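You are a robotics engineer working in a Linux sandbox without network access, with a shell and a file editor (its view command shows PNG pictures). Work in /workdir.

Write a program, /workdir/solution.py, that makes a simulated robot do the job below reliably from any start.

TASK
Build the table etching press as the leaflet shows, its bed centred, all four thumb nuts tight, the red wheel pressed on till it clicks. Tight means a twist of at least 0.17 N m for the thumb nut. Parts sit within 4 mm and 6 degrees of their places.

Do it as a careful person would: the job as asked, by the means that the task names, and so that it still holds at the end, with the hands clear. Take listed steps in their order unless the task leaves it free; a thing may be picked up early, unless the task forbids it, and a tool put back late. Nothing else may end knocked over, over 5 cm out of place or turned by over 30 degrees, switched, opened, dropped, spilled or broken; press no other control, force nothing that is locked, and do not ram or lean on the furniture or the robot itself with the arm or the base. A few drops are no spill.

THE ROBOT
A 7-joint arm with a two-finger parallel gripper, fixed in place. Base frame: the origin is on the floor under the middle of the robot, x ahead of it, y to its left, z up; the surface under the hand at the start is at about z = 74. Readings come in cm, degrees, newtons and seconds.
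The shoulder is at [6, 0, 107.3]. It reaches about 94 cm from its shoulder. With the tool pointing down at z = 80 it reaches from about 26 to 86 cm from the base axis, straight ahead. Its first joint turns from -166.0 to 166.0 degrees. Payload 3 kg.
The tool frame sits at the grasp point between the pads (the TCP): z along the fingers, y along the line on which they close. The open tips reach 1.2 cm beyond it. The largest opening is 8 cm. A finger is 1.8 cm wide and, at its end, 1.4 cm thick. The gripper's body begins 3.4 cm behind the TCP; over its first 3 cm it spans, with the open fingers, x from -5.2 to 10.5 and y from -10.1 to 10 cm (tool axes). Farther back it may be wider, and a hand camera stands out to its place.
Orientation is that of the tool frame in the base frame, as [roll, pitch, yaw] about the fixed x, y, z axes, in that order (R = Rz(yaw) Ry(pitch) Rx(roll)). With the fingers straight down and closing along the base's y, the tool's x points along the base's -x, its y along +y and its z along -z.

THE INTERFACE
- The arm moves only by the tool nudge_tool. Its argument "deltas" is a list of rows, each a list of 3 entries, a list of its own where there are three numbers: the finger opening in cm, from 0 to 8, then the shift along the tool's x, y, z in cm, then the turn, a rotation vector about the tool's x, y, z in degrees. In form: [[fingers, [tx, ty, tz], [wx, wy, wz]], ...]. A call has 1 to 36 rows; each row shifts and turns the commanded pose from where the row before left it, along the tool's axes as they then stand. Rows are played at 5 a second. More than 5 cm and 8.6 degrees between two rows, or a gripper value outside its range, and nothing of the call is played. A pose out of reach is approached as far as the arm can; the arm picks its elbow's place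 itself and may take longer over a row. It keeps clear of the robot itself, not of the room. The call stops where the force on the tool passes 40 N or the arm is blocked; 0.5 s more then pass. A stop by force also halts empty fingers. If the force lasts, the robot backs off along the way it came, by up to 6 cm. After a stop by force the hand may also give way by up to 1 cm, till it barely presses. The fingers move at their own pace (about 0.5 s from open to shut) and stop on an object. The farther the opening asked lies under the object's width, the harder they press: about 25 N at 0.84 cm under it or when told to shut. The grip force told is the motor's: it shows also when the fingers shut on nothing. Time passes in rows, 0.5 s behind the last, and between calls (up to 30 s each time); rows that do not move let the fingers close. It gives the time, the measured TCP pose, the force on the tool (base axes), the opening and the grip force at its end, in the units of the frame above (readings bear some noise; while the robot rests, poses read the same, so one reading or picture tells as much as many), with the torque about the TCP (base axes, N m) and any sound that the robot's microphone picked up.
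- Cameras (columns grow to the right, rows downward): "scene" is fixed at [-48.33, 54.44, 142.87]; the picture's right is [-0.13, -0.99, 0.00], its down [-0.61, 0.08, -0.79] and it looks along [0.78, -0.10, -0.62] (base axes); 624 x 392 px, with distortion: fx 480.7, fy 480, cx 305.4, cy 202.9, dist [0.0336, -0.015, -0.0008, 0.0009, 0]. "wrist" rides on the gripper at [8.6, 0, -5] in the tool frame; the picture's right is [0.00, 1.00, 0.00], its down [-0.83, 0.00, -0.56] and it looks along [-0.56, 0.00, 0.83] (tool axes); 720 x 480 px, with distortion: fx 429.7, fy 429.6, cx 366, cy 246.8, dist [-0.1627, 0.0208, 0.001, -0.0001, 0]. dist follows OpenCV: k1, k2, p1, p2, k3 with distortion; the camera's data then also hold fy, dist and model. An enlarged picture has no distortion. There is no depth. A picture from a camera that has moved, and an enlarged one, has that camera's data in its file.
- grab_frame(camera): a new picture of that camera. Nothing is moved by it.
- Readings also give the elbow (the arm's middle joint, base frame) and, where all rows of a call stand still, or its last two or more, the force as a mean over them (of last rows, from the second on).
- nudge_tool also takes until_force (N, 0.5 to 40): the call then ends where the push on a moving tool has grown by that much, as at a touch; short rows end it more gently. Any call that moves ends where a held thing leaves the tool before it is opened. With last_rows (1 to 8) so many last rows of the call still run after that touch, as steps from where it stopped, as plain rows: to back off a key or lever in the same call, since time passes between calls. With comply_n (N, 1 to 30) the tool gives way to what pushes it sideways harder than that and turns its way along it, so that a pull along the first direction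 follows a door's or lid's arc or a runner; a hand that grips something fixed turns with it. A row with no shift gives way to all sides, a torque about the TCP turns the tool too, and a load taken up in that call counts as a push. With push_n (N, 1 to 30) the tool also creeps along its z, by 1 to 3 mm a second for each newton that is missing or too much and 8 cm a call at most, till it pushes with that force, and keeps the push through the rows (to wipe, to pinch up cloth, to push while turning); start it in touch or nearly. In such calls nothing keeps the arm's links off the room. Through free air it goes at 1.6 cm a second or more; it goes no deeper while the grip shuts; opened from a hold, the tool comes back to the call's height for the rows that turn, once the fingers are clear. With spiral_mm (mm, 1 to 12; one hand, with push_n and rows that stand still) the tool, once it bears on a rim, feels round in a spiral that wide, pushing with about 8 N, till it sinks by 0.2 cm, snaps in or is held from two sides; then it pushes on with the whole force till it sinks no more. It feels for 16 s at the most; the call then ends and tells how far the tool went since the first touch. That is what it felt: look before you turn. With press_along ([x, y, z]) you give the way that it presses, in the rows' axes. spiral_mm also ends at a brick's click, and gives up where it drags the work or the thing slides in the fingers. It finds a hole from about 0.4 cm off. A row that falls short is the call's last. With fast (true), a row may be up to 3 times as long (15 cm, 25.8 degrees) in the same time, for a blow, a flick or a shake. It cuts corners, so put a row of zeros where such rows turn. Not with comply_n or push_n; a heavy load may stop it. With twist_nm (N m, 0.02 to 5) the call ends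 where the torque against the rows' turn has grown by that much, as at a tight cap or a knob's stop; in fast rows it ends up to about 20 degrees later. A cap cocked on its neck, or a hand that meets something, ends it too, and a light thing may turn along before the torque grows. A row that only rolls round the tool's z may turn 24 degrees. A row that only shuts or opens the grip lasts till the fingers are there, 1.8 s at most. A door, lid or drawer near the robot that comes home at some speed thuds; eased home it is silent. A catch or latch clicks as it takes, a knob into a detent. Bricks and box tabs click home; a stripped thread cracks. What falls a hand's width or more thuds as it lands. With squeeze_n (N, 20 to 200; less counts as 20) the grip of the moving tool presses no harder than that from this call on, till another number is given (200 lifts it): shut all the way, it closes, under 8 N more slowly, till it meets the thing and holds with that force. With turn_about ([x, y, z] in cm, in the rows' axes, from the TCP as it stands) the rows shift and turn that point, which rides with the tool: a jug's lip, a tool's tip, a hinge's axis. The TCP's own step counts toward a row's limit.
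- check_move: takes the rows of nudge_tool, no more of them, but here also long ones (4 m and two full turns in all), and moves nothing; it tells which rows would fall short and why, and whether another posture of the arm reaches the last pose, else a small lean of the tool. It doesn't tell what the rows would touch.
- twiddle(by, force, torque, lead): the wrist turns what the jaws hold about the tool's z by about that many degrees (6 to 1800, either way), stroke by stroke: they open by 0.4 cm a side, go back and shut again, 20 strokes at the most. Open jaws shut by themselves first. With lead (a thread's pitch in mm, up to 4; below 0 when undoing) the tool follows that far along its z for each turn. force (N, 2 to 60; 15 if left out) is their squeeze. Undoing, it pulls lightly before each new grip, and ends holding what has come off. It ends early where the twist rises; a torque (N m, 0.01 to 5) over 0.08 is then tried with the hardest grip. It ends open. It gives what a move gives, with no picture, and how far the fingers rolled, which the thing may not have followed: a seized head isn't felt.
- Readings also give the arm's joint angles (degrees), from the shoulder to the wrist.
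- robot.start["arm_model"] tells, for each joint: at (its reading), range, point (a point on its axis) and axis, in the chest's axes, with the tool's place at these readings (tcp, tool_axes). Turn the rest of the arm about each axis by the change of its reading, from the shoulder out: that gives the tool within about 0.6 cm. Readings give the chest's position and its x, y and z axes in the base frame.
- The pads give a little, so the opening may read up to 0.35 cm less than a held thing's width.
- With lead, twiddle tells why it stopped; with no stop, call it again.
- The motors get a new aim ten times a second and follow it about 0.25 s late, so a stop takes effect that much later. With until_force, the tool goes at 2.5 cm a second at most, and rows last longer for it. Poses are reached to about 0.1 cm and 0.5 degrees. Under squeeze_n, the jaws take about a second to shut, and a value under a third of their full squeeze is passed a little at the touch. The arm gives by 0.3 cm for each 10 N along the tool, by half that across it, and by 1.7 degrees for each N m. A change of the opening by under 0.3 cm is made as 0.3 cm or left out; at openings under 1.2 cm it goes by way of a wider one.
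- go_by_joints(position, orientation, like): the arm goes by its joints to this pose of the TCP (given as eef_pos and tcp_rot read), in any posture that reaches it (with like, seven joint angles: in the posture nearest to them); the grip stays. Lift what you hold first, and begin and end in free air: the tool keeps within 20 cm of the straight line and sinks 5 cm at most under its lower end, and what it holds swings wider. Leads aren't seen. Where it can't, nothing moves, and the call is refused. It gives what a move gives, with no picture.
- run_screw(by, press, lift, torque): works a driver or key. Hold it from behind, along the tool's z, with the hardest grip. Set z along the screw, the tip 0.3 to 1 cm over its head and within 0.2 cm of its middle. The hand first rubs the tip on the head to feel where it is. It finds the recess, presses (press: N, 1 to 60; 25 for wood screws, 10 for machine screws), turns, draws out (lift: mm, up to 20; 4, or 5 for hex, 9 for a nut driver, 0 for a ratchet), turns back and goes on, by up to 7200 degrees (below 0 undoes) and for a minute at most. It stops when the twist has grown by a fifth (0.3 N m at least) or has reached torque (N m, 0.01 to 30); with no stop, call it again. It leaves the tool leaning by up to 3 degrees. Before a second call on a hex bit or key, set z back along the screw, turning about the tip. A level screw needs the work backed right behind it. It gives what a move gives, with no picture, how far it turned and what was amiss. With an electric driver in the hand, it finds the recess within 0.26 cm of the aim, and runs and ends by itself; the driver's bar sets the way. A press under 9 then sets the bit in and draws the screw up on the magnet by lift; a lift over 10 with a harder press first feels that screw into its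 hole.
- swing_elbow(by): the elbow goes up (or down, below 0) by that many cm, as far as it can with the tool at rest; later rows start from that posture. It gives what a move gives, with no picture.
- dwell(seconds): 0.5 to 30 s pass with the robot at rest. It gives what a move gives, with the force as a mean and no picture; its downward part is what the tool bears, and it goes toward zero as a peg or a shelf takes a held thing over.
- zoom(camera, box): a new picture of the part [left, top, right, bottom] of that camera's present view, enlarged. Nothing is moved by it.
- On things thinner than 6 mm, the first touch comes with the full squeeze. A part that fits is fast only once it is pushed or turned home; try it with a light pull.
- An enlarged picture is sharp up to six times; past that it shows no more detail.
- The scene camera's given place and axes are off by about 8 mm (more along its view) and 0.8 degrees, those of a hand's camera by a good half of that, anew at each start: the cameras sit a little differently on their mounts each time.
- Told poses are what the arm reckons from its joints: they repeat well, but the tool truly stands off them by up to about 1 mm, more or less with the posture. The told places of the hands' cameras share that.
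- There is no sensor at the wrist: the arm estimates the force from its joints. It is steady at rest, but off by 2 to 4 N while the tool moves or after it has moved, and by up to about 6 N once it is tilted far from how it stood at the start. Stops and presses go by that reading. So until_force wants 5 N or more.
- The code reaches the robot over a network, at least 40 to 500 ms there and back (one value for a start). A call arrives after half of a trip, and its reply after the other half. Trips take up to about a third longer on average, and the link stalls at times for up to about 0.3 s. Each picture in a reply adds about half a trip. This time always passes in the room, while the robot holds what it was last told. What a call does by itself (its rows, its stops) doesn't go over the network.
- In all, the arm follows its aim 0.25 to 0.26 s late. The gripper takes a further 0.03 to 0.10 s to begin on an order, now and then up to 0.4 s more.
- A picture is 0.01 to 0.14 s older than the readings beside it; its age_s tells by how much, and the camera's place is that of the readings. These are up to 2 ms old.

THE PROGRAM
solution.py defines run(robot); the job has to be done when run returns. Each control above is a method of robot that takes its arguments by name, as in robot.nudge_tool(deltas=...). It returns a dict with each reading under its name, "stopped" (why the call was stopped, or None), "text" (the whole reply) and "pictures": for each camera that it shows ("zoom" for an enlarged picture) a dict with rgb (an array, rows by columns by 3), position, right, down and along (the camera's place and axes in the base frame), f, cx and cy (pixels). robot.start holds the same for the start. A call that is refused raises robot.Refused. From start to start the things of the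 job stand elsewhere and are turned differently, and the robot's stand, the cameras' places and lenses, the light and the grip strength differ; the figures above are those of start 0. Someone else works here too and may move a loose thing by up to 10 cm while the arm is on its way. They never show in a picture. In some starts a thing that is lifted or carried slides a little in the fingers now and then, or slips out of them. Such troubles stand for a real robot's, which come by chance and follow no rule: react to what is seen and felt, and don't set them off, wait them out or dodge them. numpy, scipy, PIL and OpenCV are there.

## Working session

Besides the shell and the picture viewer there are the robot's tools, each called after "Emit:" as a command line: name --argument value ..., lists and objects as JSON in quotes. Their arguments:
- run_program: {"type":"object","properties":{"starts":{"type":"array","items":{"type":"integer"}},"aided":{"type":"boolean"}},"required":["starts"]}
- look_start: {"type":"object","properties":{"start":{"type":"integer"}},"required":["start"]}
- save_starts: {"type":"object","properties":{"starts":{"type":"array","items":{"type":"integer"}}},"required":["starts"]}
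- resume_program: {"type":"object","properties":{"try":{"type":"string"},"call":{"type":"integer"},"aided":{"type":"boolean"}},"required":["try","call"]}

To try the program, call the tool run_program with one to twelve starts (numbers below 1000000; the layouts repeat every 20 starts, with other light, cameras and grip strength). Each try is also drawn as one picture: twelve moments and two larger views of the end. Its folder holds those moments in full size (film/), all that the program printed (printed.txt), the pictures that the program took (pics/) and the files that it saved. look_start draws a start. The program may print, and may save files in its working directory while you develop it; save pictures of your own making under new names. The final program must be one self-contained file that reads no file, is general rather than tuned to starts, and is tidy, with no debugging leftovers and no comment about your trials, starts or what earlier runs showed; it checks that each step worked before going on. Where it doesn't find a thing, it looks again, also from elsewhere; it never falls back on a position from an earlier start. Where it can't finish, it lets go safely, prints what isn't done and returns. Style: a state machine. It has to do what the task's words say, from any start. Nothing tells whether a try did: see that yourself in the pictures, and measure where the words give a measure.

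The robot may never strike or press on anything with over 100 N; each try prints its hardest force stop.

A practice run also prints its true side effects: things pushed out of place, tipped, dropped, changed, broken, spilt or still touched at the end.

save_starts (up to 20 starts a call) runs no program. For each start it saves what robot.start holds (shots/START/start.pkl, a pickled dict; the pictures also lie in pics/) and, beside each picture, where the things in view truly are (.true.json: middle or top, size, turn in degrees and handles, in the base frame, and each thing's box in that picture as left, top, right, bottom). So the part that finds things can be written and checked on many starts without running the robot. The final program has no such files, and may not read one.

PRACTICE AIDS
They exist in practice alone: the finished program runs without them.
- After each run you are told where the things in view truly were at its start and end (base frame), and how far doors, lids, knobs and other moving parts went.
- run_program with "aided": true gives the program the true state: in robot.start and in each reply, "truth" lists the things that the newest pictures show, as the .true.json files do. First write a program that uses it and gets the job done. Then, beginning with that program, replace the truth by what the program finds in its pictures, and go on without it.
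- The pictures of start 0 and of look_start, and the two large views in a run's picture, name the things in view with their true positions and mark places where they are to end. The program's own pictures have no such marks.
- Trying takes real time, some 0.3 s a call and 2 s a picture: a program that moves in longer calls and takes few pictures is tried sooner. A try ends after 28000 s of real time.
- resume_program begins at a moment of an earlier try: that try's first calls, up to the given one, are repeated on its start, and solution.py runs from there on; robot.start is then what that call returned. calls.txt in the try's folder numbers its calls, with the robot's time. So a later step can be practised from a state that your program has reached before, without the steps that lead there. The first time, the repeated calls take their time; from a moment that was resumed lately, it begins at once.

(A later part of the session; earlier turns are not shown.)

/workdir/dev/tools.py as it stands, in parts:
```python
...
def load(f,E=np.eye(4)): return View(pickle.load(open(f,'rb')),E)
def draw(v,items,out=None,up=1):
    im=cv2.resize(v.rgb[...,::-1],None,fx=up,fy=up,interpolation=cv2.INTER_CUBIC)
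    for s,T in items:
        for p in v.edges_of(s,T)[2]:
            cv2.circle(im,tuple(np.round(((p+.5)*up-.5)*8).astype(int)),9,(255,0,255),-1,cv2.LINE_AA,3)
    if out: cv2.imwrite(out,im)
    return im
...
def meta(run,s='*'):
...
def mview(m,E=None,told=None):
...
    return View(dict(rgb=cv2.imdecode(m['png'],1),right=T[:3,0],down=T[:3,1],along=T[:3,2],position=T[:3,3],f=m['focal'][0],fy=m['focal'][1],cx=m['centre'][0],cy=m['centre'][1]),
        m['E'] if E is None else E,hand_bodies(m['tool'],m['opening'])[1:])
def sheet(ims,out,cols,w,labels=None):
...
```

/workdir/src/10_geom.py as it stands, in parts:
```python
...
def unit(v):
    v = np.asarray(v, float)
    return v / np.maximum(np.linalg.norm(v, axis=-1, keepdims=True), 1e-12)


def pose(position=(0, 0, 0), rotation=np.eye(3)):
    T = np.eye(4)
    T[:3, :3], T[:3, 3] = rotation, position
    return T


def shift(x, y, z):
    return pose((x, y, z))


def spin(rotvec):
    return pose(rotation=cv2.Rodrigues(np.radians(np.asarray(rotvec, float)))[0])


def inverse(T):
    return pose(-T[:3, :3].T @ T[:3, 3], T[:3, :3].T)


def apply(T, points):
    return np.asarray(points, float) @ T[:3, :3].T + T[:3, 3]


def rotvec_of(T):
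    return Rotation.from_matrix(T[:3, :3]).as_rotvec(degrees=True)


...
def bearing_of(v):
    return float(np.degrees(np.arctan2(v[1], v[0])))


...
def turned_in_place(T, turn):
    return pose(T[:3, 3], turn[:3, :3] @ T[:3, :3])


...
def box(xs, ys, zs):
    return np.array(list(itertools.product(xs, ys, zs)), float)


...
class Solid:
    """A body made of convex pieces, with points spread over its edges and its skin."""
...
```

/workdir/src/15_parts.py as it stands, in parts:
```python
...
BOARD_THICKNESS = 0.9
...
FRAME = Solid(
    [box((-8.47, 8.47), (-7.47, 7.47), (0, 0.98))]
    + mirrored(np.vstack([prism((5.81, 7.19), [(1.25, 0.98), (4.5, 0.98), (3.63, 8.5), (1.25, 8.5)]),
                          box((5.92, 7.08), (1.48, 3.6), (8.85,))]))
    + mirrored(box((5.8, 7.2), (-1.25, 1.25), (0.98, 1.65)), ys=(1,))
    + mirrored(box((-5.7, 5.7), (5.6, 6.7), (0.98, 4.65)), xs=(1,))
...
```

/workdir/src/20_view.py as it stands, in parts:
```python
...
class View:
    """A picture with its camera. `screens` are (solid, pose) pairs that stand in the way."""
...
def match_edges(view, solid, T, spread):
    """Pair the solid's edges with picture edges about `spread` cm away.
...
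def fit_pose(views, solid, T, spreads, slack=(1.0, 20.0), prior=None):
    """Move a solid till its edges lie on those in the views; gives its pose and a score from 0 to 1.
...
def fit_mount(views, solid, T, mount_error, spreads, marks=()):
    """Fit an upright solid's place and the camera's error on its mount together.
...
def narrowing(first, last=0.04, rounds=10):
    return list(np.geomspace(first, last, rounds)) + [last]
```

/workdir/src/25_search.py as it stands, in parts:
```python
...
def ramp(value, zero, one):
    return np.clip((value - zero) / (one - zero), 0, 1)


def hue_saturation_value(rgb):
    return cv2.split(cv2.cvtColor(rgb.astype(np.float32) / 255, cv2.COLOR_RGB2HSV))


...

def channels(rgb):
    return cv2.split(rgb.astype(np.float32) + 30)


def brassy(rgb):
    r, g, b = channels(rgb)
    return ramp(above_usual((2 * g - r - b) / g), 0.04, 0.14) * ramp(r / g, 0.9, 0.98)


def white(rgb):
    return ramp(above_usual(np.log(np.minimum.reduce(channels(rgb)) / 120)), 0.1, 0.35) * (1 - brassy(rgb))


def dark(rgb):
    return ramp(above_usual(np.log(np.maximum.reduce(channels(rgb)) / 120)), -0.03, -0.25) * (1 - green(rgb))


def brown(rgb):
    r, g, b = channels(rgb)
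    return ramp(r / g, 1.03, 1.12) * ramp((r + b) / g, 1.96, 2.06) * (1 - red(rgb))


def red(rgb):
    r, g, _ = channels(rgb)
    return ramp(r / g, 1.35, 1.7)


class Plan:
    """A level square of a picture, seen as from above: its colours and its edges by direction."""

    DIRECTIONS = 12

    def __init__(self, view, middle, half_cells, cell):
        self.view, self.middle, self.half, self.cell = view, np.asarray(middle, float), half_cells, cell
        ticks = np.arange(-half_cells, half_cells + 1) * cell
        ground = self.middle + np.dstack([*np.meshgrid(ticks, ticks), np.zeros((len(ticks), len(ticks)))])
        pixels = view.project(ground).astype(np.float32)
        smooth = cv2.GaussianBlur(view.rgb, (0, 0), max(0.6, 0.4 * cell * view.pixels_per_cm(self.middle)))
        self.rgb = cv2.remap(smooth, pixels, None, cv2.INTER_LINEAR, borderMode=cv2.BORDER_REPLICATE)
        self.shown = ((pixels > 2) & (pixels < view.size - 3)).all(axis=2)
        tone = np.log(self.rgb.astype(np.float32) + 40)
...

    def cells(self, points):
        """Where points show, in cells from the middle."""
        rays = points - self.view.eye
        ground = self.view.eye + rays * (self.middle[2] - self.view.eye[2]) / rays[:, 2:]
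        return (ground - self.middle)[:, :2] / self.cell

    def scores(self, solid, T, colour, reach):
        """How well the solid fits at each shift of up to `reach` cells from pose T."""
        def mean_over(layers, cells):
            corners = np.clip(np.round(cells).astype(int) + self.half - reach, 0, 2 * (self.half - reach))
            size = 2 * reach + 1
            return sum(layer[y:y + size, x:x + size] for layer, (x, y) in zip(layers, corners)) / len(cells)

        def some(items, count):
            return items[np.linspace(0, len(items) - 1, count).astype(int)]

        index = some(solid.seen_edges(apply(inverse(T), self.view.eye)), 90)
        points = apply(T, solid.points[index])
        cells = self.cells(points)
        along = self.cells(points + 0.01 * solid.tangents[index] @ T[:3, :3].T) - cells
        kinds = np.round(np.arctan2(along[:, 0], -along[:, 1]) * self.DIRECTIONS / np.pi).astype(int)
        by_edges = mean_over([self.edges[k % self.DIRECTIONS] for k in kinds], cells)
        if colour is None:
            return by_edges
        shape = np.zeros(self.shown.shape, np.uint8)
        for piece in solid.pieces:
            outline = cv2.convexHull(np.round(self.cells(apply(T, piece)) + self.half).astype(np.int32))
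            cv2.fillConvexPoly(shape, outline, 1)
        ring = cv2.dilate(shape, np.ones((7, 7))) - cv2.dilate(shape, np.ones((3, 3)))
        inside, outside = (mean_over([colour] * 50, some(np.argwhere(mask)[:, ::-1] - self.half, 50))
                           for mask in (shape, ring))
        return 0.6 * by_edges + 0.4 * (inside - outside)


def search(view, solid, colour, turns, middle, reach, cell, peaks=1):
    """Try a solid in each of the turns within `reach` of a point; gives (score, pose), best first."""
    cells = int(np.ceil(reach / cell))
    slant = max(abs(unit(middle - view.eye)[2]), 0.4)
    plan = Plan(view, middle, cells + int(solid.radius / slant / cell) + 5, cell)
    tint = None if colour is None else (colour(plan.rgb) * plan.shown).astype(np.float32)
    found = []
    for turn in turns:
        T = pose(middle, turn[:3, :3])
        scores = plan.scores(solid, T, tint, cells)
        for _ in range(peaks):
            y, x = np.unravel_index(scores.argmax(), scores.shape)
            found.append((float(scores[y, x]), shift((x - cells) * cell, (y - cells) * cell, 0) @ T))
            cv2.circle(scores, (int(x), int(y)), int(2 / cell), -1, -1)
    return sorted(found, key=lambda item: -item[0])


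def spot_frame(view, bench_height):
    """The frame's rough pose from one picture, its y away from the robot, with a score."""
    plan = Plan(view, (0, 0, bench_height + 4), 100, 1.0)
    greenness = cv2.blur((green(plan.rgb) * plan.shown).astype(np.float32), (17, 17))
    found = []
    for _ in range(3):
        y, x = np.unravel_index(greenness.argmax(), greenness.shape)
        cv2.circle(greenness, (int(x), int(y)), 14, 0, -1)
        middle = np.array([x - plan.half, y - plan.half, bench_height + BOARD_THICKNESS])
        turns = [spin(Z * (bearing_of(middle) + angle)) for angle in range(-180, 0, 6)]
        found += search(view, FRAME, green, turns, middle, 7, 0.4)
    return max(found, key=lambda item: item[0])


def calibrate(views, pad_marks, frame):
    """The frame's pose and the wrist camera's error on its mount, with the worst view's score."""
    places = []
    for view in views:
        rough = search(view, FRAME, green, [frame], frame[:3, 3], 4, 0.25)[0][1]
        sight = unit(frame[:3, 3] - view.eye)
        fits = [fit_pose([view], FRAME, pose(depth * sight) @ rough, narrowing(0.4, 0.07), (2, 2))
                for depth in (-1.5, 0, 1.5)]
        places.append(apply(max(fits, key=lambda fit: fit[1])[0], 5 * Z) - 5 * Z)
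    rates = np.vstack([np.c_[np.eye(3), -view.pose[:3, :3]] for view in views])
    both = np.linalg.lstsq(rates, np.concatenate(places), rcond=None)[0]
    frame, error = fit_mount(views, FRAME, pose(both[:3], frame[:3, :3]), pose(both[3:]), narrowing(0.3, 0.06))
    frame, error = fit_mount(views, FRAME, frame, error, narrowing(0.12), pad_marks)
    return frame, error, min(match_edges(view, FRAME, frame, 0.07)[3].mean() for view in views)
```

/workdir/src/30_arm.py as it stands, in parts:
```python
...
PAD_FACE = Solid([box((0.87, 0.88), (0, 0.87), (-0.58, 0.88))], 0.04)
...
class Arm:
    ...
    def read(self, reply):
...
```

```bash
cd /workdir && cat src/30_arm.py dev/tools.py dev/hook.py dev/x5.py dev/cal.py
```

```text
# ---------------------------------------------------------------------------
# The robot: its shape, its kinematics and its plain moves
# ---------------------------------------------------------------------------

FINGERS_DOWN = spin(Y * 180)
CAMERA_SLANT = 34.2
CAMERA = shift(8.6, 0, -5) @ spin(Y * -CAMERA_SLANT) @ spin(Z * 90)
HAND = Solid([
    np.vstack([box((-1.9, 1.9), (-10.1, 10.1), (-3.5,)), box((-2.9, 2.9), (-10.4, 10.4), (-11,))]),
    box((-5.2, -2.4), (-2, 2), (-9.1, -4.8)),
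    apply(CAMERA, box((-2.1, 2.1), (-1.3, 1.3), (-2.7, 0))),
    np.vstack([box((2.4,), (-0.8, 0.8), (-9.3, -8)), box((8.3,), (-0.8, 0.8), (-7.2, -5.9))]),
    lathe([(7.5, -11), (7.5, -15), (5.5, -20)], 8)], 0.6)
FINGER = Solid([
    np.vstack([box((-0.9, 0.9), (0, 1.45), (-0.6, 1.0)), box((-0.7, 0.7), (0, 1.45), (1.2,))]),
    np.vstack([box((-0.9, 0.9), (0.8, 1.6), (-0.6,)), box((-1.1, 1.1), (1.7, 2.65), (-2.3,))]),
    box((-1.1, 1.1), (1.2, 2.65), (-3.6, -2.3))], 0.2)
PAD_FACE = Solid([box((0.87, 0.88), (0, 0.87), (-0.58, 0.88))], 0.04)


def hand_bodies(tool, opening):
    """The hand's body and its two fingers as (solid, pose) pairs."""
    aside = shift(0, opening / 2, 0)
    return [(HAND, tool), (FINGER, tool @ aside), (FINGER, tool @ spin(Z * 180) @ aside)]


def too_close(first, second, margin):
    """Whether two (solid, pose) pairs come within a margin of each other."""
    if np.linalg.norm(first[1][:3, 3] - second[1][:3, 3]) > first[0].radius + second[0].radius + margin:
        return False
    for (solid, T), (other, other_T) in ((first, second), (second, first)):
        points = apply(inverse(T) @ other_T, other.skin)
        near = ((points > solid.corners.min(0) - margin) & (points < solid.corners.max(0) + margin)).all(axis=1)
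        if near.any() and solid.distance(points[near]).min() < margin:
            return True
    return False


class Kinematics:
    def __init__(self, start):
        model = start["arm_model"]
        chest = pose(start["chest position"], np.array(start["chest axes"]).T)
        self.zero, self.limits = np.array(model["at"]), np.array(model["range"])
        self.points, self.axes = apply(chest, model["point"]), unit(model["axis"]) @ chest[:3, :3].T
        self.tool = chest @ pose(model["tcp"], Rotation.from_matrix(np.array(model["tool_axes"]).T).as_matrix())

    def forward(self, joints):
        """The tool's pose, and each joint's axis and place."""
        turns = Rotation.from_rotvec(self.axes * (joints - self.zero)[:, None], degrees=True).as_matrix()
        R, t, axes, points = np.eye(3), np.zeros(3), [], []
        for turn, axis, point in zip(turns, self.axes, self.points):
            axes.append(R @ axis)
            points.append(R @ point + t)
            t, R = t + R @ (point - turn @ point), R @ turn
        return pose(t, R) @ self.tool, np.array(axes), np.array(points)

    def follow(self, target, joints, margin=3):
        """Joint angles for a pose, near the given ones and with the same third joint, or None."""
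        last = np.inf
        for round_ in range(40):
            tool, axes, points = self.forward(joints)
            error = np.r_[(target - tool)[:3, 3] / 30, np.radians(rotvec_of(target @ inverse(tool)))]
            size = np.linalg.norm(error)
            if size < 2e-3:
                return joints
            if round_ > 8 and size > 0.97 * last:
                break
            J = np.vstack([np.cross(axes, tool[:3, 3] - points).T / 30, axes.T]) * (1, 1, 0, 1, 1, 1, 1)
            step = np.degrees(J.T @ np.linalg.solve(J @ J.T + 1e-3 * np.eye(6), error))
            low = np.maximum(self.limits[:, 0] + margin, (-360, -360, -360, 30 + margin, -360, -360, -360))
            joints = np.clip(joints + step * min(1, 35 / np.abs(step).max()), low, self.limits[:, 1] - margin)
            last = size
        return None

    def solve(self, target, margin=5):
        """Joint angles for a pose with the elbow up, or None."""
        wrist = apply(target, -21 * Z) - self.points[0]
        if np.linalg.norm(wrist) > 81:
            return None
        heading = bearing_of(wrist)
        middle = self.limits[6].mean()
        roll = (heading - bearing_of(target[:3, 1]) + 90 - middle + 180) % 360 + middle - 180
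        for swivel in (0, 35, -35):
            joints = self.follow(target, np.array([heading - swivel / 2, 20, swivel, 100, 0, 60, roll]), margin)
            if joints is not None:
                return joints
        return None


class Arm:
    def __init__(self, robot):
        self.robot = robot
        self.kinematics = Kinematics(robot.start)
        self.mount_error = np.eye(4)
        self.lens = View(robot.start["pictures"]["wrist"])
        self.aim = np.eye(4)
        self.read(robot.start)
        self.asked_opening = min(self.opening, 8.0)

    def read(self, reply):
        self.reply = reply
        self.pose = pose(reply["eef_pos"], Rotation.from_euler("xyz", reply["tcp_rot"], degrees=True).as_matrix())
        self.joints = np.array(reply["joint angles"], float)
        self.force = np.array(reply["ft_force"], float)
        self.opening = reply["opening"]
        distance, angle = gap(self.aim, self.pose)
        if reply["stopped"] or distance > 0.4 or angle > 1.5:
            self.aim = self.pose
        return reply

    def rows_to(self, target, step):
        distance, angle = gap(self.aim, target)
        count = int(max(distance / step, angle / min(8.3, 4 * step))) + 1
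        path = [blend(self.aim, target, k / count) for k in range(count + 1)]
        self.aim = target
        changes = [inverse(a) @ b for a, b in zip(path, path[1:])]
        return [[self.asked_opening, c[:3, 3].tolist(), rotvec_of(c).tolist()] for c in changes]

    def still_rows(self, count):
        return [[self.asked_opening, [0, 0, 0], [0, 0, 0]]] * count

    def play(self, rows, **options):
        """Play rows; gives why they were stopped, or None."""
        for first in range(0, len(rows), 36):
            reply = self.robot.nudge_tool(deltas=rows[first:first + 36], **options)
            if reply["stopped"]:
                break
        return self.read(reply)["stopped"]

    def move(self, target, step=3.0, **options):
        return self.play(self.rows_to(target, step), **options)

    def move_by_joints(self, target, joints):
        self.aim = target
        angles = Rotation.from_matrix(target[:3, :3]).as_euler("xyz", degrees=True)
        return self.read(self.robot.go_by_joints(
            position=target[:3, 3].tolist(), orientation=angles.tolist(), like=joints.tolist()))["stopped"]

    def set_fingers(self, opening, **options):
        self.asked_opening = float(np.clip(opening, 0, 8))
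        return self.play(self.still_rows(2), **options)

    def picture(self, points=None):
        """A wrist picture without distortion, enlarged round the given points if there are any."""
        self.lens.told = self.pose @ CAMERA
        self.lens.correct(self.mount_error)
        size = self.lens.size
        pixels = np.array([(0, 0), size]) if points is None else self.lens.project(points)
        half = size / 2 * np.clip((np.ptp(pixels, axis=0) / size).max(), 1 / 5, 1)
        middle = np.clip((pixels.min(0) + pixels.max(0)) / 2, half, size - half)
        corners = np.round(np.r_[middle - half, middle + half]).astype(int).tolist()
        view = View(self.robot.zoom(camera="wrist", box=corners)["pictures"]["zoom"])
        view.told, view.screens = self.lens.told, hand_bodies(self.pose, self.opening)[1:]
        view.correct(self.mount_error)
        return view


import pickle,glob,sys
for f in sorted(glob.glob('/workdir/src/[0-8]*.py')): exec(compile(open(f).read(),f,'exec'))
np.set_printoptions(precision=3,suppress=True,linewidth=170)
def load(f,E=np.eye(4)): return View(pickle.load(open(f,'rb')),E)
def draw(v,items,out=None,up=1):
    im=cv2.resize(v.rgb[...,::-1],None,fx=up,fy=up,interpolation=cv2.INTER_CUBIC)
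    for s,T in items:
        for p in v.edges_of(s,T)[2]:
            cv2.circle(im,tuple(np.round(((p+.5)*up-.5)*8).astype(int)),9,(255,0,255),-1,cv2.LINE_AA,3)
    if out: cv2.imwrite(out,im)
    return im
def faces(views,solid,T,spread=0.05):
    "offset of each face, symmetric faces pooled"
    keys={};rows=[]
    for v in views:
        idx=v.edges_of(solid,T)[0]
        pts,rates,miss,w=match_edges(v,solid,T,spread)
        for i,r,m,ww in zip(idx,rates@T[:3,:3],miss,w):
            n=np.array([solid.left[i],solid.right[i]])
            if n[0]@n[1]>.9999: continue
            d=np.linalg.pinv(n); row={}
            for k in range(2):
                key=(round(abs(n[k,0]),2),round(abs(n[k,1]),2),round(n[k,2],2),round(n[k]@solid.points[i],2))
                j=keys.setdefault(key,len(keys)); row[j]=row.get(j,0)+r@d[:,k]
            rows.append((row,m,ww))
    J=np.zeros((len(rows),len(keys)))
    for i,(row,_,_) in enumerate(rows):
        for j,x in row.items(): J[i,j]=x
    m=np.array([r[1] for r in rows]);w=np.array([r[2] for r in rows])
    H=(J.T*w)@J+np.eye(len(keys))*100; s=np.linalg.solve(H,(J.T*w)@m); sd=np.sqrt(np.diag(np.linalg.inv(H)))
    for k,j in sorted(keys.items()):
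        if sd[j]<.04 and (k[0]==0 or k[1]==0): print('  n',np.array(k[:3]),'d %.2f -> %.3f (%.3f)'%(k[3],k[3]+s[j],sd[j]))
def tri(vs,pix):
    A=np.zeros((3,3));b=np.zeros(3)
    for v,p in zip(vs,pix):
        d=v.ray(p);M=np.eye(3)-np.outer(d,d);A+=M;b+=M@v.eye
    return np.linalg.solve(A,b)
def onplane(v,p,T,ax,val):
    e=apply(inverse(T),v.eye); d=T[:3,:3].T@v.ray(p); return e+d*(val-e[ax])/d[ax]
def meta(run,s='*'):
    return pickle.load(open(glob.glob(f'/workdir/runs/{run:03d}_start{s}/meta.pkl')[0],'rb'))
def mview(m,E=None,told=None):
    T=m['tool']@CAMERA if told is None else told
    return View(dict(rgb=cv2.imdecode(m['png'],1),right=T[:3,0],down=T[:3,1],along=T[:3,2],position=T[:3,3],f=m['focal'][0],fy=m['focal'][1],cx=m['centre'][0],cy=m['centre'][1]),
        m['E'] if E is None else E,hand_bodies(m['tool'],m['opening'])[1:])
def sheet(ims,out,cols,w,labels=None):
    o=[]
    for i,im in enumerate(ims):
        h=w*2//3; s=min(w/im.shape[1],h/im.shape[0]); im=cv2.resize(im,None,fx=s,fy=s,interpolation=cv2.INTER_AREA)[:h,:w]
        c=np.zeros((h,w,3),np.uint8); c[:im.shape[0],:im.shape[1]]=im
        if labels: cv2.putText(c,str(labels[i]),(3,13),0,0.42,(0,0,0),3);cv2.putText(c,str(labels[i]),(3,13),0,0.42,(0,255,255),1)
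        o.append(c)
    while len(o)%cols: o.append(o[0]*0)
    cv2.imwrite(out,np.vstack([np.hstack(o[i:i+cols]) for i in range(0,len(o),cols)]))
# --- dev only: keeps each picture's data
import pickle as _pk
_META=[]
def _save(name,view,arm,**k):
    _META.append(dict(name=name,told=view.told,focal=view.focal,centre=view.centre,tool=arm.pose,aim=arm.aim,opening=arm.opening,joints=arm.joints,E=arm.mount_error,
        png=cv2.imencode('.png',view.rgb)[1],**k))
def _dump(): _pk.dump(_META,open('meta.pkl','wb'))
def run(robot):
    arm=Arm(robot); K=arm.kinematics
    sc,F=spot_frame(View(robot.start['pictures']['scene']),74)
    truth=robot.start['truth']; truth=truth['things'] if isinstance(truth,dict) else truth
    def look(name,p,az,slants,d,rad=None,**k):
        for da in (0,20,-20,40,-40):
          for sl in slants:
            T=pose(p)@spin(Z*(az+da))@spin(Y*(CAMERA_SLANT-sl))@FINGERS_DOWN@pose(-apply(CAMERA,Z*d))
            q=K.solve(T)
            if q is not None: break
          if q is not None: break
        else: print('unreach',name); return
        safe=92
        if arm.pose[2,3]<safe: arm.move(shift(0,0,safe-arm.pose[2,3])@arm.aim)
        U=shift(0,0,max(0,safe-T[2,3]))@T; qu=K.follow(U,q)
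        if qu is None: print('unreach2',name); return
        try: arm.move_by_joints(U,qu)
        except robot.Refused as e: print(name,e); return
        if T[2,3]<safe: arm.move(T)
        v=arm.picture(None if rad is None else p+rad*unit(box((-1,0,1),(-1,0,1),(-1,0,1))))
        _save(name,v,arm,F=F,target=p,**k); return v
    v=look('first',apply(F,(0,0,4)),bearing_of(F[:3,1]),[15,25,34],34,truth=truth)
    sc,F=spot_frame(v,74); F,sc=fit_pose([v],FRAME,F,[.5,.4,.3,.2,.2,.1,.1],((2,2,.3),(.01,.01,10)))
    a=bearing_of(F[:3,1])
    for i,(p,az,sl,d) in enumerate([((0,0,6),70,34,23),((0,0,6),0,48,28),((0,0,6),-70,34,23),((0,0,6),-100,10,23),((0,0,6),0,5,22),((6.5,0,9),0,34,15),((-6.5,0,9),0,34,15),((6.5,0,9),90,34,15),((-6.5,0,9),-90,34,15)]):
        look(f'cal{i}',apply(F,p),a+az,[sl,sl+10,sl-10,34],d,9.5 if d>20 else 5.5)
    for i,x in enumerate((-30,0,30)):
        look(f'survey{i}',apply(F,(x,0,0)),a,[10,20,30,40],40)
        if i==1:
            for op in (8,4,1.5):
                arm.set_fingers(op); _save(f'pad{op}',arm.picture(apply(arm.pose,box((-1.5,1.5),(-op/2-2,op/2+2),(-1.5,2)))),arm)
            arm.set_fingers(8)
    for t in sorted(truth,key=lambda t:apply(inverse(F),t['centre'])[0]):
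        if 'table' in t['name'] or 'shirt' in t['name']: continue
        big=max(t['size'])
        look(t['name'],np.array(t['centre']),bearing_of(t['centre']),[20,34,45],22 if big<10 else 28,big/2+2,truth=t)
    _dump()
exec(open('/workdir/dev/tools.py').read())
import time
np.set_printoptions(precision=2)
out={};allv=[]
for run,s in [(7,2),(7,4)]+[(8,s) for s in (0,3,6,7,9,12,14,18)]:
    A=meta(run,s);M=[m for m in A if m['name'][:3]=='cal']
    pads=[mview(m) for m in A if m['name'] in('pad8','pad1.5')]
    marks=[(v,PAD_FACE,T) for v in pads for _,T in v.screens]
    vs=[mview(m) for m in M];t=time.time()
    F,E,sc=calibrate([vs[i] for i in (0,1,2,4)],marks,M[0]['F']);t=time.time()-t
    F2,E2=fit_mount(vs,FRAME,F,E,narrowing(.1))
    G=spin(Z*(-45 if s!=3 else 0))@F
    d=apply(CAMERA@E@inverse(E2)@inverse(CAMERA),(0,0,1))-Z
    print(s,(G[:2,3]-[3.5,3]+2.5)%5-2.5,'%.2f %.2f %.2f %.1fs'%(F[2,3],bearing_of(G[:3,1]),sc,t),E[:3,3],rotvec_of(E),'tcp diff',d,np.array([match_edges(v,a,T,.03)[3].mean() for v,a,T in marks]))
    out[s]=(run,F,E)
pickle.dump(out,open('dev/FE.pkl','wb'))
```

View /workdir/start0/pics/000_scene.png

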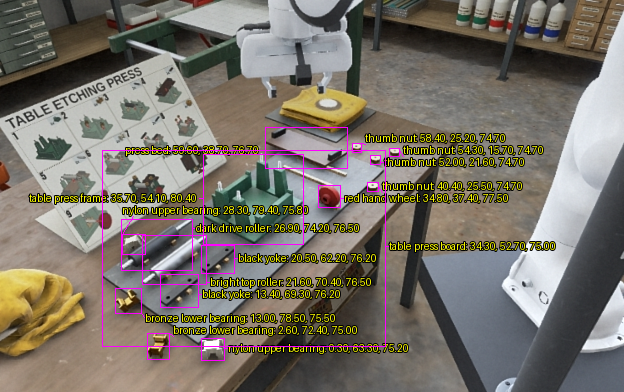

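```bash
cd /workdir && ls my runs runs/008_start0 | head -80; cat shots/0/pics/*scene*.true.json 2>/dev/null | head -c 5000; ls shots/0 shots/0/*
```

```text
my:
a.jpg
b.jpg
scene0.jpg
scene10.jpg
wrist0.jpg
wrist10.jpg

runs:
002_start1
003_start1
004_start1
005_start1
006_start1
007_start2
007_start4
008_start0
008_start12
008_start14
008_start18
008_start3
008_start6
008_start7
008_start9

runs/008_start0:
calls.txt
film
film.png
meta.pkl
pics
printed.txt
solution.py
{"time_s": 0.0, "things": [{"name": "bronze lower bearing", "centre": [2.6, 72.4, 75.0], "size": [2.1, 3.4, 2.0], "yaw": 75.0, "tilt": 0, "foot_top_z": [74.0, 76.0], "box": [147, 333, 169, 359]}, {"name": "nylon upper bearing", "centre": [0.3, 63.3, 75.2], "size": [2.1, 3.4, 2.5], "yaw": 177.0, "tilt": 0, "foot_top_z": [74.0, 76.5], "box": [201, 338, 224, 360]}, {"name": "black yoke", "centre": [13.4, 69.3, 76.2], "size": [1.8, 7.6, 0.8], "yaw": 45.0, "tilt": 0, "foot_top_z": [75.8, 76.6], "box": [160, 274, 198, 307]}, {"name": "bronze lower bearing", "centre": [13.0, 78.5, 75.5], "size": [2.1, 3.4, 2.0], "yaw": 26.0, "tilt": 20, "foot_top_z": [74.0, 77.1], "box": [115, 288, 141, 313]}, {"name": "nylon upper bearing", "centre": [28.3, 79.4, 75.8], "size": [2.1, 3.4, 2.5], "yaw": 178.0, "tilt": 20, "foot_top_z": [74.0, 77.5], "box": [122, 234, 145, 254]}, {"name": "black yoke", "centre": [20.5, 62.2, 76.2], "size": [1.8, 7.6, 0.8], "yaw": 45.0, "tilt": 0, "foot_top_z": [75.8, 76.6], "box": [201, 245, 234, 273]}, {"name": "dark drive roller", "centre": [26.9, 74.2, 76.5], "size": [3.0, 3.0, 17.8], "yaw": -135.0, "tilt": 90, "foot_top_z": [75.0, 78.0], "box": [121, 219, 192, 270]}, {"name": "bright top roller", "centre": [21.6, 70.4, 76.5], "size": [3.0, 3.0, 15.6], "yaw": -134.0, "tilt": 90, "foot_top_z":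 [75.0, 78.0], "box": [142, 235, 206, 284]}, {"name": "press bed", "centre": [59.6, 38.7, 76.7], "size": [10.0, 20.0, 2.6], "yaw": 134.0, "tilt": 6, "foot_top_z": [74.8, 78.6], "box": [265, 127, 347, 168]}, {"name": "thumb nut", "centre": [54.3, 15.7, 74.7], "size": [2.5, 2.5, 1.5], "yaw": -43.0, "tilt": 0, "foot_top_z": [74.0, 75.5], "box": [389, 148, 399, 156]}, {"name": "thumb nut", "centre": [58.4, 25.2, 74.7], "size": [2.5, 2.5, 1.5], "yaw": 150.0, "tilt": 0, "foot_top_z": [74.0, 75.5], "box": [352, 143, 361, 152]}, {"name": "thumb nut", "centre": [52.0, 21.6, 74.7], "size": [2.5, 2.5, 1.5], "yaw": -8.0, "tilt": 0, "foot_top_z": [74.0, 75.5], "box": [370, 155, 380, 164]}, {"name": "thumb nut", "centre": [40.4, 25.5, 74.7], "size": [2.5, 2.5, 1.5], "yaw": -16.0, "tilt": 0, "foot_top_z": [74.0, 75.5], "box": [367, 182, 378, 191]}, {"name": "red hand wheel", "centre": [34.8, 37.4, 77.5], "size": [5.4, 5.4, 2.4], "yaw": 45.0, "tilt": 90, "foot_top_z": [74.4, 80.7], "box": [318, 185, 340, 207]}, {"name": "table press frame", "centre": [35.7, 54.1, 80.4], "size": [17.0, 15.0, 11.0], "yaw": -45.0, "tilt": 0, "foot_top_z": [74.9, 85.9], "box": [203, 154, 303, 244]}, {"name": "table press board", "centre": [34.3, 52.7, 75.0], "size": [64.0, 27.0, 2.0], "yaw": -45.0, "tilt": 0, "foot_top_z": [74.0, 76.0], "box": [102, 150, 385, 346]}]}shots/0/start.pkl

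shots/0:
pics
start.pkl

shots/0/pics:
000_scene.json
000_scene.png
000_scene.true.json
000_wrist.json
000_wrist.png
000_wrist.true.json
```

```bash
cd /workdir && cat > dev/t1.py <<'EOF'
exec(open('/workdir/dev/tools.py').read())
FE=pickle.load(open('dev/FE.pkl','rb'))
ims=[];lab=[]
for s in (0,12):
    run,F,E=FE[s]
    for m in meta(run,s):
        if m['name'] in('first','cal0','cal1','cal2','cal4','pad8','pad1.5','pad4','survey0','survey1','survey2'):
            v=mview(m,E)
            if m['name'][:3]=='pad':
                it=[(PAD_FACE,T) for _,T in v.screens]; v.screens=[]
            else: it=[(FRAME,F)]
            ims.append(draw(v,it)); lab.append(f"{s} {m['name']}")
sheet(ims,'my/a.jpg',4,480,lab)
EOF
python3 dev/t1.py
```

```text
(no output)
```

View /workdir/my/a.jpg

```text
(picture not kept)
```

```bash
cd /workdir && python3 - <<'EOF'
import re
p='src/30_arm.py'; s=open(p).read()
s=s.replace('''PAD_FACE = Solid([box((0.87, 0.88), (0, 0.87), (-0.58, 0.88))], 0.04)
''','''PAD_SIDE = Solid([box((0.87, 0.88), (-0.435, 0.435), (-0.58, 0.88))], 0.04)
''')
s=s.replace('''def too_close(''','''def pad_marks(view, tool, opening):
    """The pads' dark sides, which face the camera, as (view, solid, pose)."""
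    view.screens = []
    return [(view, PAD_SIDE, tool @ shift(0, side * (opening / 2 + 0.435), 0)) for side in (-1, 1)]


def too_close(''')
open(p,'w').write(s)
p='src/25_search.py'; s=open(p).read()
i=s.index('def calibrate(')
s=s[:i]+'''def calibrate(views, marks, frame):
    """The frame's pose and the wrist camera's error on its mount, with the worst view's score."""
    seen = []
    for view in views:
        turns = [turned_in_place(frame, spin(Z * angle)) for angle in (-4, -2, 0, 2, 4)]
        rough = search(view, FRAME, green, turns, frame[:3, 3], 4, 0.25)[0][1]
        sight = unit(frame[:3, 3] - view.eye)
        fits = [fit_pose([view], FRAME, pose(depth * sight) @ rough, narrowing(0.4, 0.07), (2, 2))
                for depth in (-1.5, 0, 1.5)]
        seen.append(max(fits, key=lambda fit: fit[1])[0])
    rates = np.vstack([np.c_[np.eye(3), -view.pose[:3, :3]] for view in views])
    both = np.linalg.lstsq(rates, np.concatenate([apply(T, 5 * Z) - 5 * Z for T in seen]), rcond=None)[0]
    frame = pose(both[:3]) @ spin(Z * bearing_of(np.median([T[:3, 0] for T in seen], axis=0)))
    frame, error = fit_mount(views, FRAME, frame, pose(both[3:]), narrowing(0.3, 0.06))
    frame, error = fit_mount(views, FRAME, frame, error, narrowing(0.12, rounds=14), marks)
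    return frame, error, min(match_edges(view, FRAME, frame, 0.07)[3].mean() for view in views)


'''
open(p,'w').write(s)
p='dev/cal.py'; s=open(p).read()
s=s.replace('''    pads=[mview(m) for m in A if m['name'] in('pad8','pad1.5')]
    marks=[(v,PAD_FACE,T) for v in pads for _,T in v.screens]
''','''    marks=[k for m in A if m['name'] in('pad8','pad1.5') for k in pad_marks(mview(m),m['tool'],m['opening'])]
''').replace("'tcp diff',d,","'tcp diff',d,rotvec_of(E2),'%.2f'%bearing_of((spin(Z*(-45 if s!=3 else 0))@F2)[:3,1]),")
open(p,'w').write(s)
EOF
python3 dev/cal.py
```

```text
2 [0.01 0.06] 75.02 0.03 0.54 1.0s [0.27 0.28 1.04] [-0.08  0.1   0.21] tcp diff [ 0.06 -0.02 -0.09] [ 0.06 -0.02  0.31] -0.14 [0.49 0.62 0.54 0.66]
4 [-0.03  0.02] 74.96 0.09 0.54 1.0s [0.34 0.12 0.26] [ 0.24  0.43 -0.15] tcp diff [ 0.06 -0.02 -0.06] [0.28 0.19 0.15] -0.28 [0.44 0.49 0.62 0.55]
0 [ 0.   -0.04] 75.00 0.00 0.57 1.0s [0.56 0.22 1.12] [ 0.    0.08 -0.43] tcp diff [ 0.02 -0.02  0.01] [ 0.07 -0.23  0.07] -0.55 [0.43 0.52 0.64 0.59]
3 [-0.   -0.03] 75.05 -0.10 0.48 1.1s [-0.06 -0.23  0.86] [ 0.23  0.22 -0.06] tcp diff [ 0.06 -0.04 -0.06] [ 0.44 -0.    0.13] -0.33 [0.53 0.55 0.51 0.51]
6 [-0.05  0.03] 74.99 0.07 0.55 1.1s [ 0.14 -0.21  0.1 ] [ 0.03 -0.17 -0.03] tcp diff [ 0.04 -0.04 -0.04] [ 0.1  -0.45  0.25] -0.28 [0.47 0.48 0.56 0.37]
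7 [ 0.03 -0.03] 75.06 -0.00 0.55 1.2s [0.27 0.24 0.53] [ 0.02  0.11 -0.04] tcp diff [ 0.05 -0.03 -0.05] [ 0.11 -0.07  0.03] -0.07 [0.49 0.59 0.58 0.64]
9 [-0.01 -0.02] 75.03 -0.03 0.49 1.2s [0.3  0.62 0.94] [-0.1  -0.12 -0.19] tcp diff [ 0.08 -0.02 -0.04] [ 0.12 -0.33  0.07] -0.39 [0.52 0.57 0.54 0.53]
12 [ 0.01 -0.07] 75.02 -0.16 0.44 1.2s [ 0.44  0.02 -0.08] [-0.1   0.63  0.05] tcp diff [ 0.07 -0.06 -0.07] [0.19 0.46 0.18] -0.24 [0.54 0.64 0.53 0.57]
14 [0.01 0.02] 74.97 0.10 0.54 1.1s [-0.15  0.31 -0.67] [-0.25  0.09 -0.26] tcp diff [ 0.03 -0.04 -0.05] [-0.13 -0.13  0.06] -0.30 [0.48 0.51 0.56 0.63]
18 [ 0.02 -0.  ] 74.97 -0.18 0.53 1.1s [-0.06  0.19  0.3 ] [-0.06  0.15  0.42] tcp diff [ 0.05 -0.03 -0.06] [0.1  0.1  0.37] -0.16 [0.44 0.45 0.52 0.64]
```

```bash
cd /workdir && cat > dev/t2.py <<'EOF'
exec(open('/workdir/dev/tools.py').read())
FE=pickle.load(open('dev/FE.pkl','rb'))
ims=[];lab=[]
for s in (0,3,7,9,12,18):
    run,F,E=FE[s]
    for m in meta(run,s):
        if m['name'] in('survey0','survey2'):
            v=mview(m,E)
            P=Plan(v,m['target']+Z*1,110,0.25)
            b=brassy(P.rgb)*P.shown;w=white(P.rgb)*P.shown
            im=np.hstack([P.rgb[...,::-1]*P.shown[...,None],(np.dstack([w,b,b])*255).astype(np.uint8)])
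            ims.append(im)
cv2.imwrite('my/a.jpg',np.vstack([np.hstack(ims[i:i+4]) for i in range(0,12,4)]))
EOF
python3 dev/t2.py
```

```text
(no output)
```

View /workdir/my/a.jpg

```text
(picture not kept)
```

```bash
cd /workdir && python3 - <<'EOF'
p='src/25_search.py'; s=open(p).read()
i=s.index('def hue_saturation_value'); j=s.index('class Plan')
s=s[:i]+'''def channels(plan):
    return cv2.split(plan.rgb.astype(np.float32) + 30)


def standing_out(layer, plan):
    """How far the narrow patches of a layer stand over their surroundings."""
    disc = cv2.getStructuringElement(cv2.MORPH_ELLIPSE, (int(4.6 / plan.cell) | 1,) * 2)
    return layer - cv2.morphologyEx(cv2.GaussianBlur(layer, (0, 0), 0.25 / plan.cell), cv2.MORPH_OPEN, disc)


def green(plan):
    hue, saturation, _ = cv2.split(cv2.cvtColor(plan.rgb.astype(np.float32) / 255, cv2.COLOR_RGB2HSV))
    return ramp(np.abs(hue - 150), 50, 30) * ramp(saturation, 0.1, 0.25)


def brassy(plan):
    r, g, b = channels(plan)
    return ramp(standing_out((2 * g - r - b) / g, plan), 0.05, 0.15) * ramp(r / g, 0.9, 0.98)


def white(plan):
    return ramp(standing_out(np.log(np.minimum.reduce(channels(plan))), plan), 0.08, 0.3) * (1 - brassy(plan))


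def gleaming(plan):
    return brassy(plan) + 0.7 * white(plan)


def dark(plan):
    return ramp(standing_out(-np.log(np.maximum.reduce(channels(plan))), plan), 0.04, 0.25) * (1 - green(plan))


def red(plan):
    r, g, _ = channels(plan)
    return ramp(r / g, 1.35, 1.7)


def brown(plan):
    r, g, b = channels(plan)
    return ramp(r / g, 1.03, 1.12) * ramp((r + b) / g, 1.96, 2.06) * (1 - red(plan))


'''+s[j:]
s=s.replace('(colour(plan.rgb) * plan.shown)','(colour(plan) * plan.shown)').replace('green(plan.rgb)','green(plan)')
open(p,'w').write(s)
EOF
cat > dev/t2.py <<'EOF'
exec(open('/workdir/dev/tools.py').read())
FE=pickle.load(open('dev/FE.pkl','rb'))
ims=[];lab=[]
for s in (0,3,7,9,12,18):
    run,F,E=FE[s]
    for m in meta(run,s):
        if m['name'] in('survey0','survey2'):
            v=mview(m,E)
            P=Plan(v,m['target']+Z*1,110,0.25)
            b=brassy(P)*P.shown;w=white(P)*P.shown
            im=np.hstack([(np.dstack([w,b,b])*255).astype(np.uint8),(np.dstack([dark(P),brown(P),red(P)])*P.shown[...,None]*255).astype(np.uint8)])
            ims.append(im)
cv2.imwrite('my/a.jpg',np.vstack([np.hstack(ims[i:i+4]) for i in range(0,12,4)]))
EOF
python3 dev/t2.py
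```

```text
(no output)
```

View /workdir/my/a.jpg

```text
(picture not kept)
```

```bash
cd /workdir && python3 - <<'EOF'
p='src/25_search.py'; s=open(p).read()
i=s.index('def channels'); j=s.index('class Plan')
s=s[:i]+'''def channels(rgb):
    return cv2.split(rgb.astype(np.float32) + 30)


def green(rgb):
    hue, saturation, _ = cv2.split(cv2.cvtColor(rgb.astype(np.float32) / 255, cv2.COLOR_RGB2HSV))
    return ramp(np.abs(hue - 150), 50, 30) * ramp(saturation, 0.1, 0.25)


def brassy(rgb):
    r, g, b = channels(rgb)
    return ramp((2 * g - r - b) / g, 0.03, 0.18) * ramp(r / g, 0.9, 0.98)


def gleaming(rgb):
    return brassy(rgb) + 1.5 * np.log(channels(rgb)[1] / 180)


def white(rgb):
    return 2.5 * np.log(np.minimum.reduce(channels(rgb)) / 180)


def dark(rgb):
    return -2.5 * np.log(np.maximum.reduce(channels(rgb)) / 180)


def red(rgb):
    r, g, _ = channels(rgb)
    return ramp(r / g, 1.35, 1.7)


def brown(rgb):
    r, g, b = channels(rgb)
    return ramp(r / g, 1.03, 1.12) * ramp((r + b) / g, 1.9, 2.15)


def contrast(inside, outside):
    """From -1 to 1: how cleanly a colour is stronger inside. Each side is its mean and its mean square."""
    lead = inside[..., 0] - outside[..., 0]
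    scatter = sum(side[..., 1] - side[..., 0] ** 2 for side in (inside, outside))
    return lead / np.sqrt(lead ** 2 + 2 * scatter + 0.2 ** 2)


'''+s[j:]
s=s.replace('green(plan)','green(plan.rgb)')
s=s.replace('''    tint = None if colour is None else (colour(plan) * plan.shown).astype(np.float32)
''','''    tint = plan.tint(colour)
''')
s=s.replace('''    def cells(self, points):''','''    def tint(self, colour):
        layer = colour(self.rgb).astype(np.float32)
        return np.dstack([layer, layer ** 2])

    def peaks(self, layer, count, apart):
        """The places of a layer's highest values, with these values."""
        layer = (layer * self.shown).astype(np.float32)
        for _ in range(count):
            y, x = np.unravel_index(layer.argmax(), layer.shape)
            yield float(layer[y, x]), self.middle + np.array([x - self.half, y - self.half, 0]) * self.cell
            cv2.circle(layer, (int(x), int(y)), int(apart / self.cell), -1, -1)

    def spots(self, colour, inner, outer):
        """The contrast of a disc against a ring round it, for each cell."""
        ticks = np.arange(-int(outer / self.cell) - 2, int(outer / self.cell) + 3) * self.cell
        radius = np.hypot(*np.meshgrid(ticks, ticks))
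        masks = radius < inner, np.abs(radius - outer) < self.cell
        return contrast(*(cv2.filter2D(self.tint(colour), -1, mask / mask.sum()) for mask in masks))

    def cells(self, points):''')
s=s.replace('def scores(self, solid, T, colour, reach)','def scores(self, solid, T, tint, reach)').replace('''        if colour is None:
            return by_edges
''','').replace('[colour] * 50','[tint] * 50').replace('0.4 * (inside - outside)','0.4 * contrast(inside, outside)')
s=s.replace('''    greenness = cv2.blur((green(plan.rgb) * plan.shown).astype(np.float32), (17, 17))
    found = []
    for _ in range(3):
        y, x = np.unravel_index(greenness.argmax(), greenness.shape)
        cv2.circle(greenness, (int(x), int(y)), 14, 0, -1)
        middle = np.array([x - plan.half, y - plan.half, bench_height + BOARD_THICKNESS])
''','''    found = []
    for _, middle in plan.peaks(cv2.blur(green(plan.rgb) * plan.shown, (17, 17)), 3, 14):
        middle[2] = bench_height + BOARD_THICKNESS
''')
open(p,'w').write(s)
EOF
cat > dev/t2.py <<'EOF'
exec(open('/workdir/dev/tools.py').read())
FE=pickle.load(open('dev/FE.pkl','rb'))
for s in FE:
    run,F,E=FE[s]; A=meta(run,s); truth=A[0]['truth']
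    for m in A:
        if m['name'] in('survey0','survey2'):
            v=mview(m,E)
            P=Plan(v,m['target']+Z*1,130,0.25)
            for col,nm,r in ([(brassy,'bronze',2.6),(white,'nylon',2.6)] if m['name']=='survey0' else [(gleaming,'thumb',1.9)]):
                o=[]
                for val,p in P.peaks(P.spots(col,1.1,r),10,2.4):
                    q=apply(inverse(F),p)
                    if q[1]>15 or q[1]<-24: continue
                    t=min(truth,key=lambda t:np.linalg.norm((t['centre']-p)[:2])); d=np.linalg.norm((t['centre']-p)[:2])
                    o.append('%.2f%s'%(val,'*%.1f'%d if d<1.5 and nm in t['name'] else ''))
                print(s,nm,' '.join(o))
for s in range(20):
    st=pickle.load(open(f'shots/{s}/start.pkl','rb')); sc,F=spot_frame(View(st['pictures']['scene']),74)
    import json; t=[t for t in json.load(open(f'shots/{s}/pics/000_scene.true.json'))['things'] if 'frame' in t['name']][0]
    print('%.2f %.1f %.0f;'%(sc,np.linalg.norm(F[:2,3]-t['centre'][:2]),bearing_of(F[:3,0])-t['yaw']),end=' ')
EOF
python3 dev/t2.py
```

```text
2 bronze 0.89*0.2 0.88*0.3 0.81 0.72 0.64 0.63 0.62 0.58 0.57
2 nylon 0.96*0.3 0.85*0.2 0.83 0.83 0.82 0.81 0.81 0.80
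2 thumb 0.84*0.5 0.83*0.1 0.75*0.2 0.74 0.69 0.68 0.68
4 bronze 0.83*0.4 0.82*0.2 0.67 0.63 0.63 0.61 0.57 0.57
4 nylon 0.82 0.81*0.4 0.78 0.77 0.77 0.73
4 thumb 0.93*0.2 0.92*0.1 0.84*0.1 0.83*0.1 0.76 0.71 0.65 0.63
0 bronze 0.90*0.4 0.86*0.4 0.62 0.61 0.60 0.59 0.57
0 nylon 0.89*0.1 0.86*0.7 0.83 0.82 0.80 0.77 0.77
0 thumb 0.92*0.2 0.91*0.1 0.90*0.1 0.85*0.1 0.78 0.68
3 bronze 0.87*0.7 0.74*1.0 0.66 0.63 0.55
3 nylon 0.79 0.79 0.77 0.76*0.4 0.76 0.72
3 thumb 0.94*0.2 0.93*0.2 0.91*0.3 0.84*0.0 0.75 0.71
6 bronze 0.91*0.3 0.89*0.3 0.72 0.63 0.62 0.58 0.57
6 nylon 0.86 0.84*0.6 0.82 0.82 0.81 0.81 0.81
6 thumb 0.91*0.2 0.90*0.1 0.88*0.4 0.79*0.1 0.75 0.68
7 bronze 0.89*0.3 0.84*0.1 0.71 0.64 0.64 0.63 0.61
7 nylon 0.94*0.3 0.82 0.81 0.81 0.80 0.76 0.76
7 thumb 0.91*0.4 0.79*0.2 0.77 0.74*0.4 0.73 0.69 0.68*0.5 0.68 0.67
9 bronze 0.85*0.4 0.83*0.5 0.75 0.66 0.63 0.57 0.54
9 nylon 0.91*0.1 0.84*0.5 0.83 0.81 0.81 0.81 0.80 0.80 0.79 0.78
9 thumb 0.97*0.3 0.96*0.2 0.95*0.1 0.78 0.73 0.71*0.6 0.69 0.67
12 bronze 0.85*0.1 0.85*0.3 0.73 0.72 0.67 0.62
12 nylon 0.96*0.3 0.91*0.8 0.83 0.82 0.79 0.79 0.77
12 thumb 0.95*0.3 0.94*0.4 0.90*0.5 0.80 0.76 0.76*0.6 0.72 0.71
14 bronze 0.88*0.5 0.86*0.3 0.80 0.70 0.70 0.66 0.64
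14 nylon 0.90*0.2 0.86*0.3 0.82 0.82 0.82 0.82 0.82 0.81 0.81
14 thumb 0.93*0.1 0.92*0.3 0.92*0.2 0.87*0.0 0.71 0.71 0.70 0.69 0.64
18 bronze 0.90*0.2 0.88*0.1 0.79 0.63 0.61 0.60 0.56 0.52
18 nylon 0.86 0.83*0.6 0.82 0.79 0.78*0.6 0.77
18 thumb 0.94*0.4 0.93*0.3 0.93*0.3 0.88*0.1 0.79 0.71
0.78 1.0 7; 0.74 1.0 3; 0.77 0.3 -1; 0.75 0.9 -1; Traceback (most recent call last):
  File "/workdir/dev/t2.py", line 19, in <module>
    import json; t=[t for t in json.load(open(f'shots/{s}/pics/000_scene.true.json'))['things'] if 'frame' in t['name']][0]
                   ~~~~~~~~~~~~~~~~~~~~~~~~~~~~~~~~~~~~~~~~~~~~~~~~~~~~~~~~~~~~~~~~~~~~~~~~~~~~~~~~~~~~~~~~~~~~~~~~~~~~~^^^
IndexError: list index out of range
```

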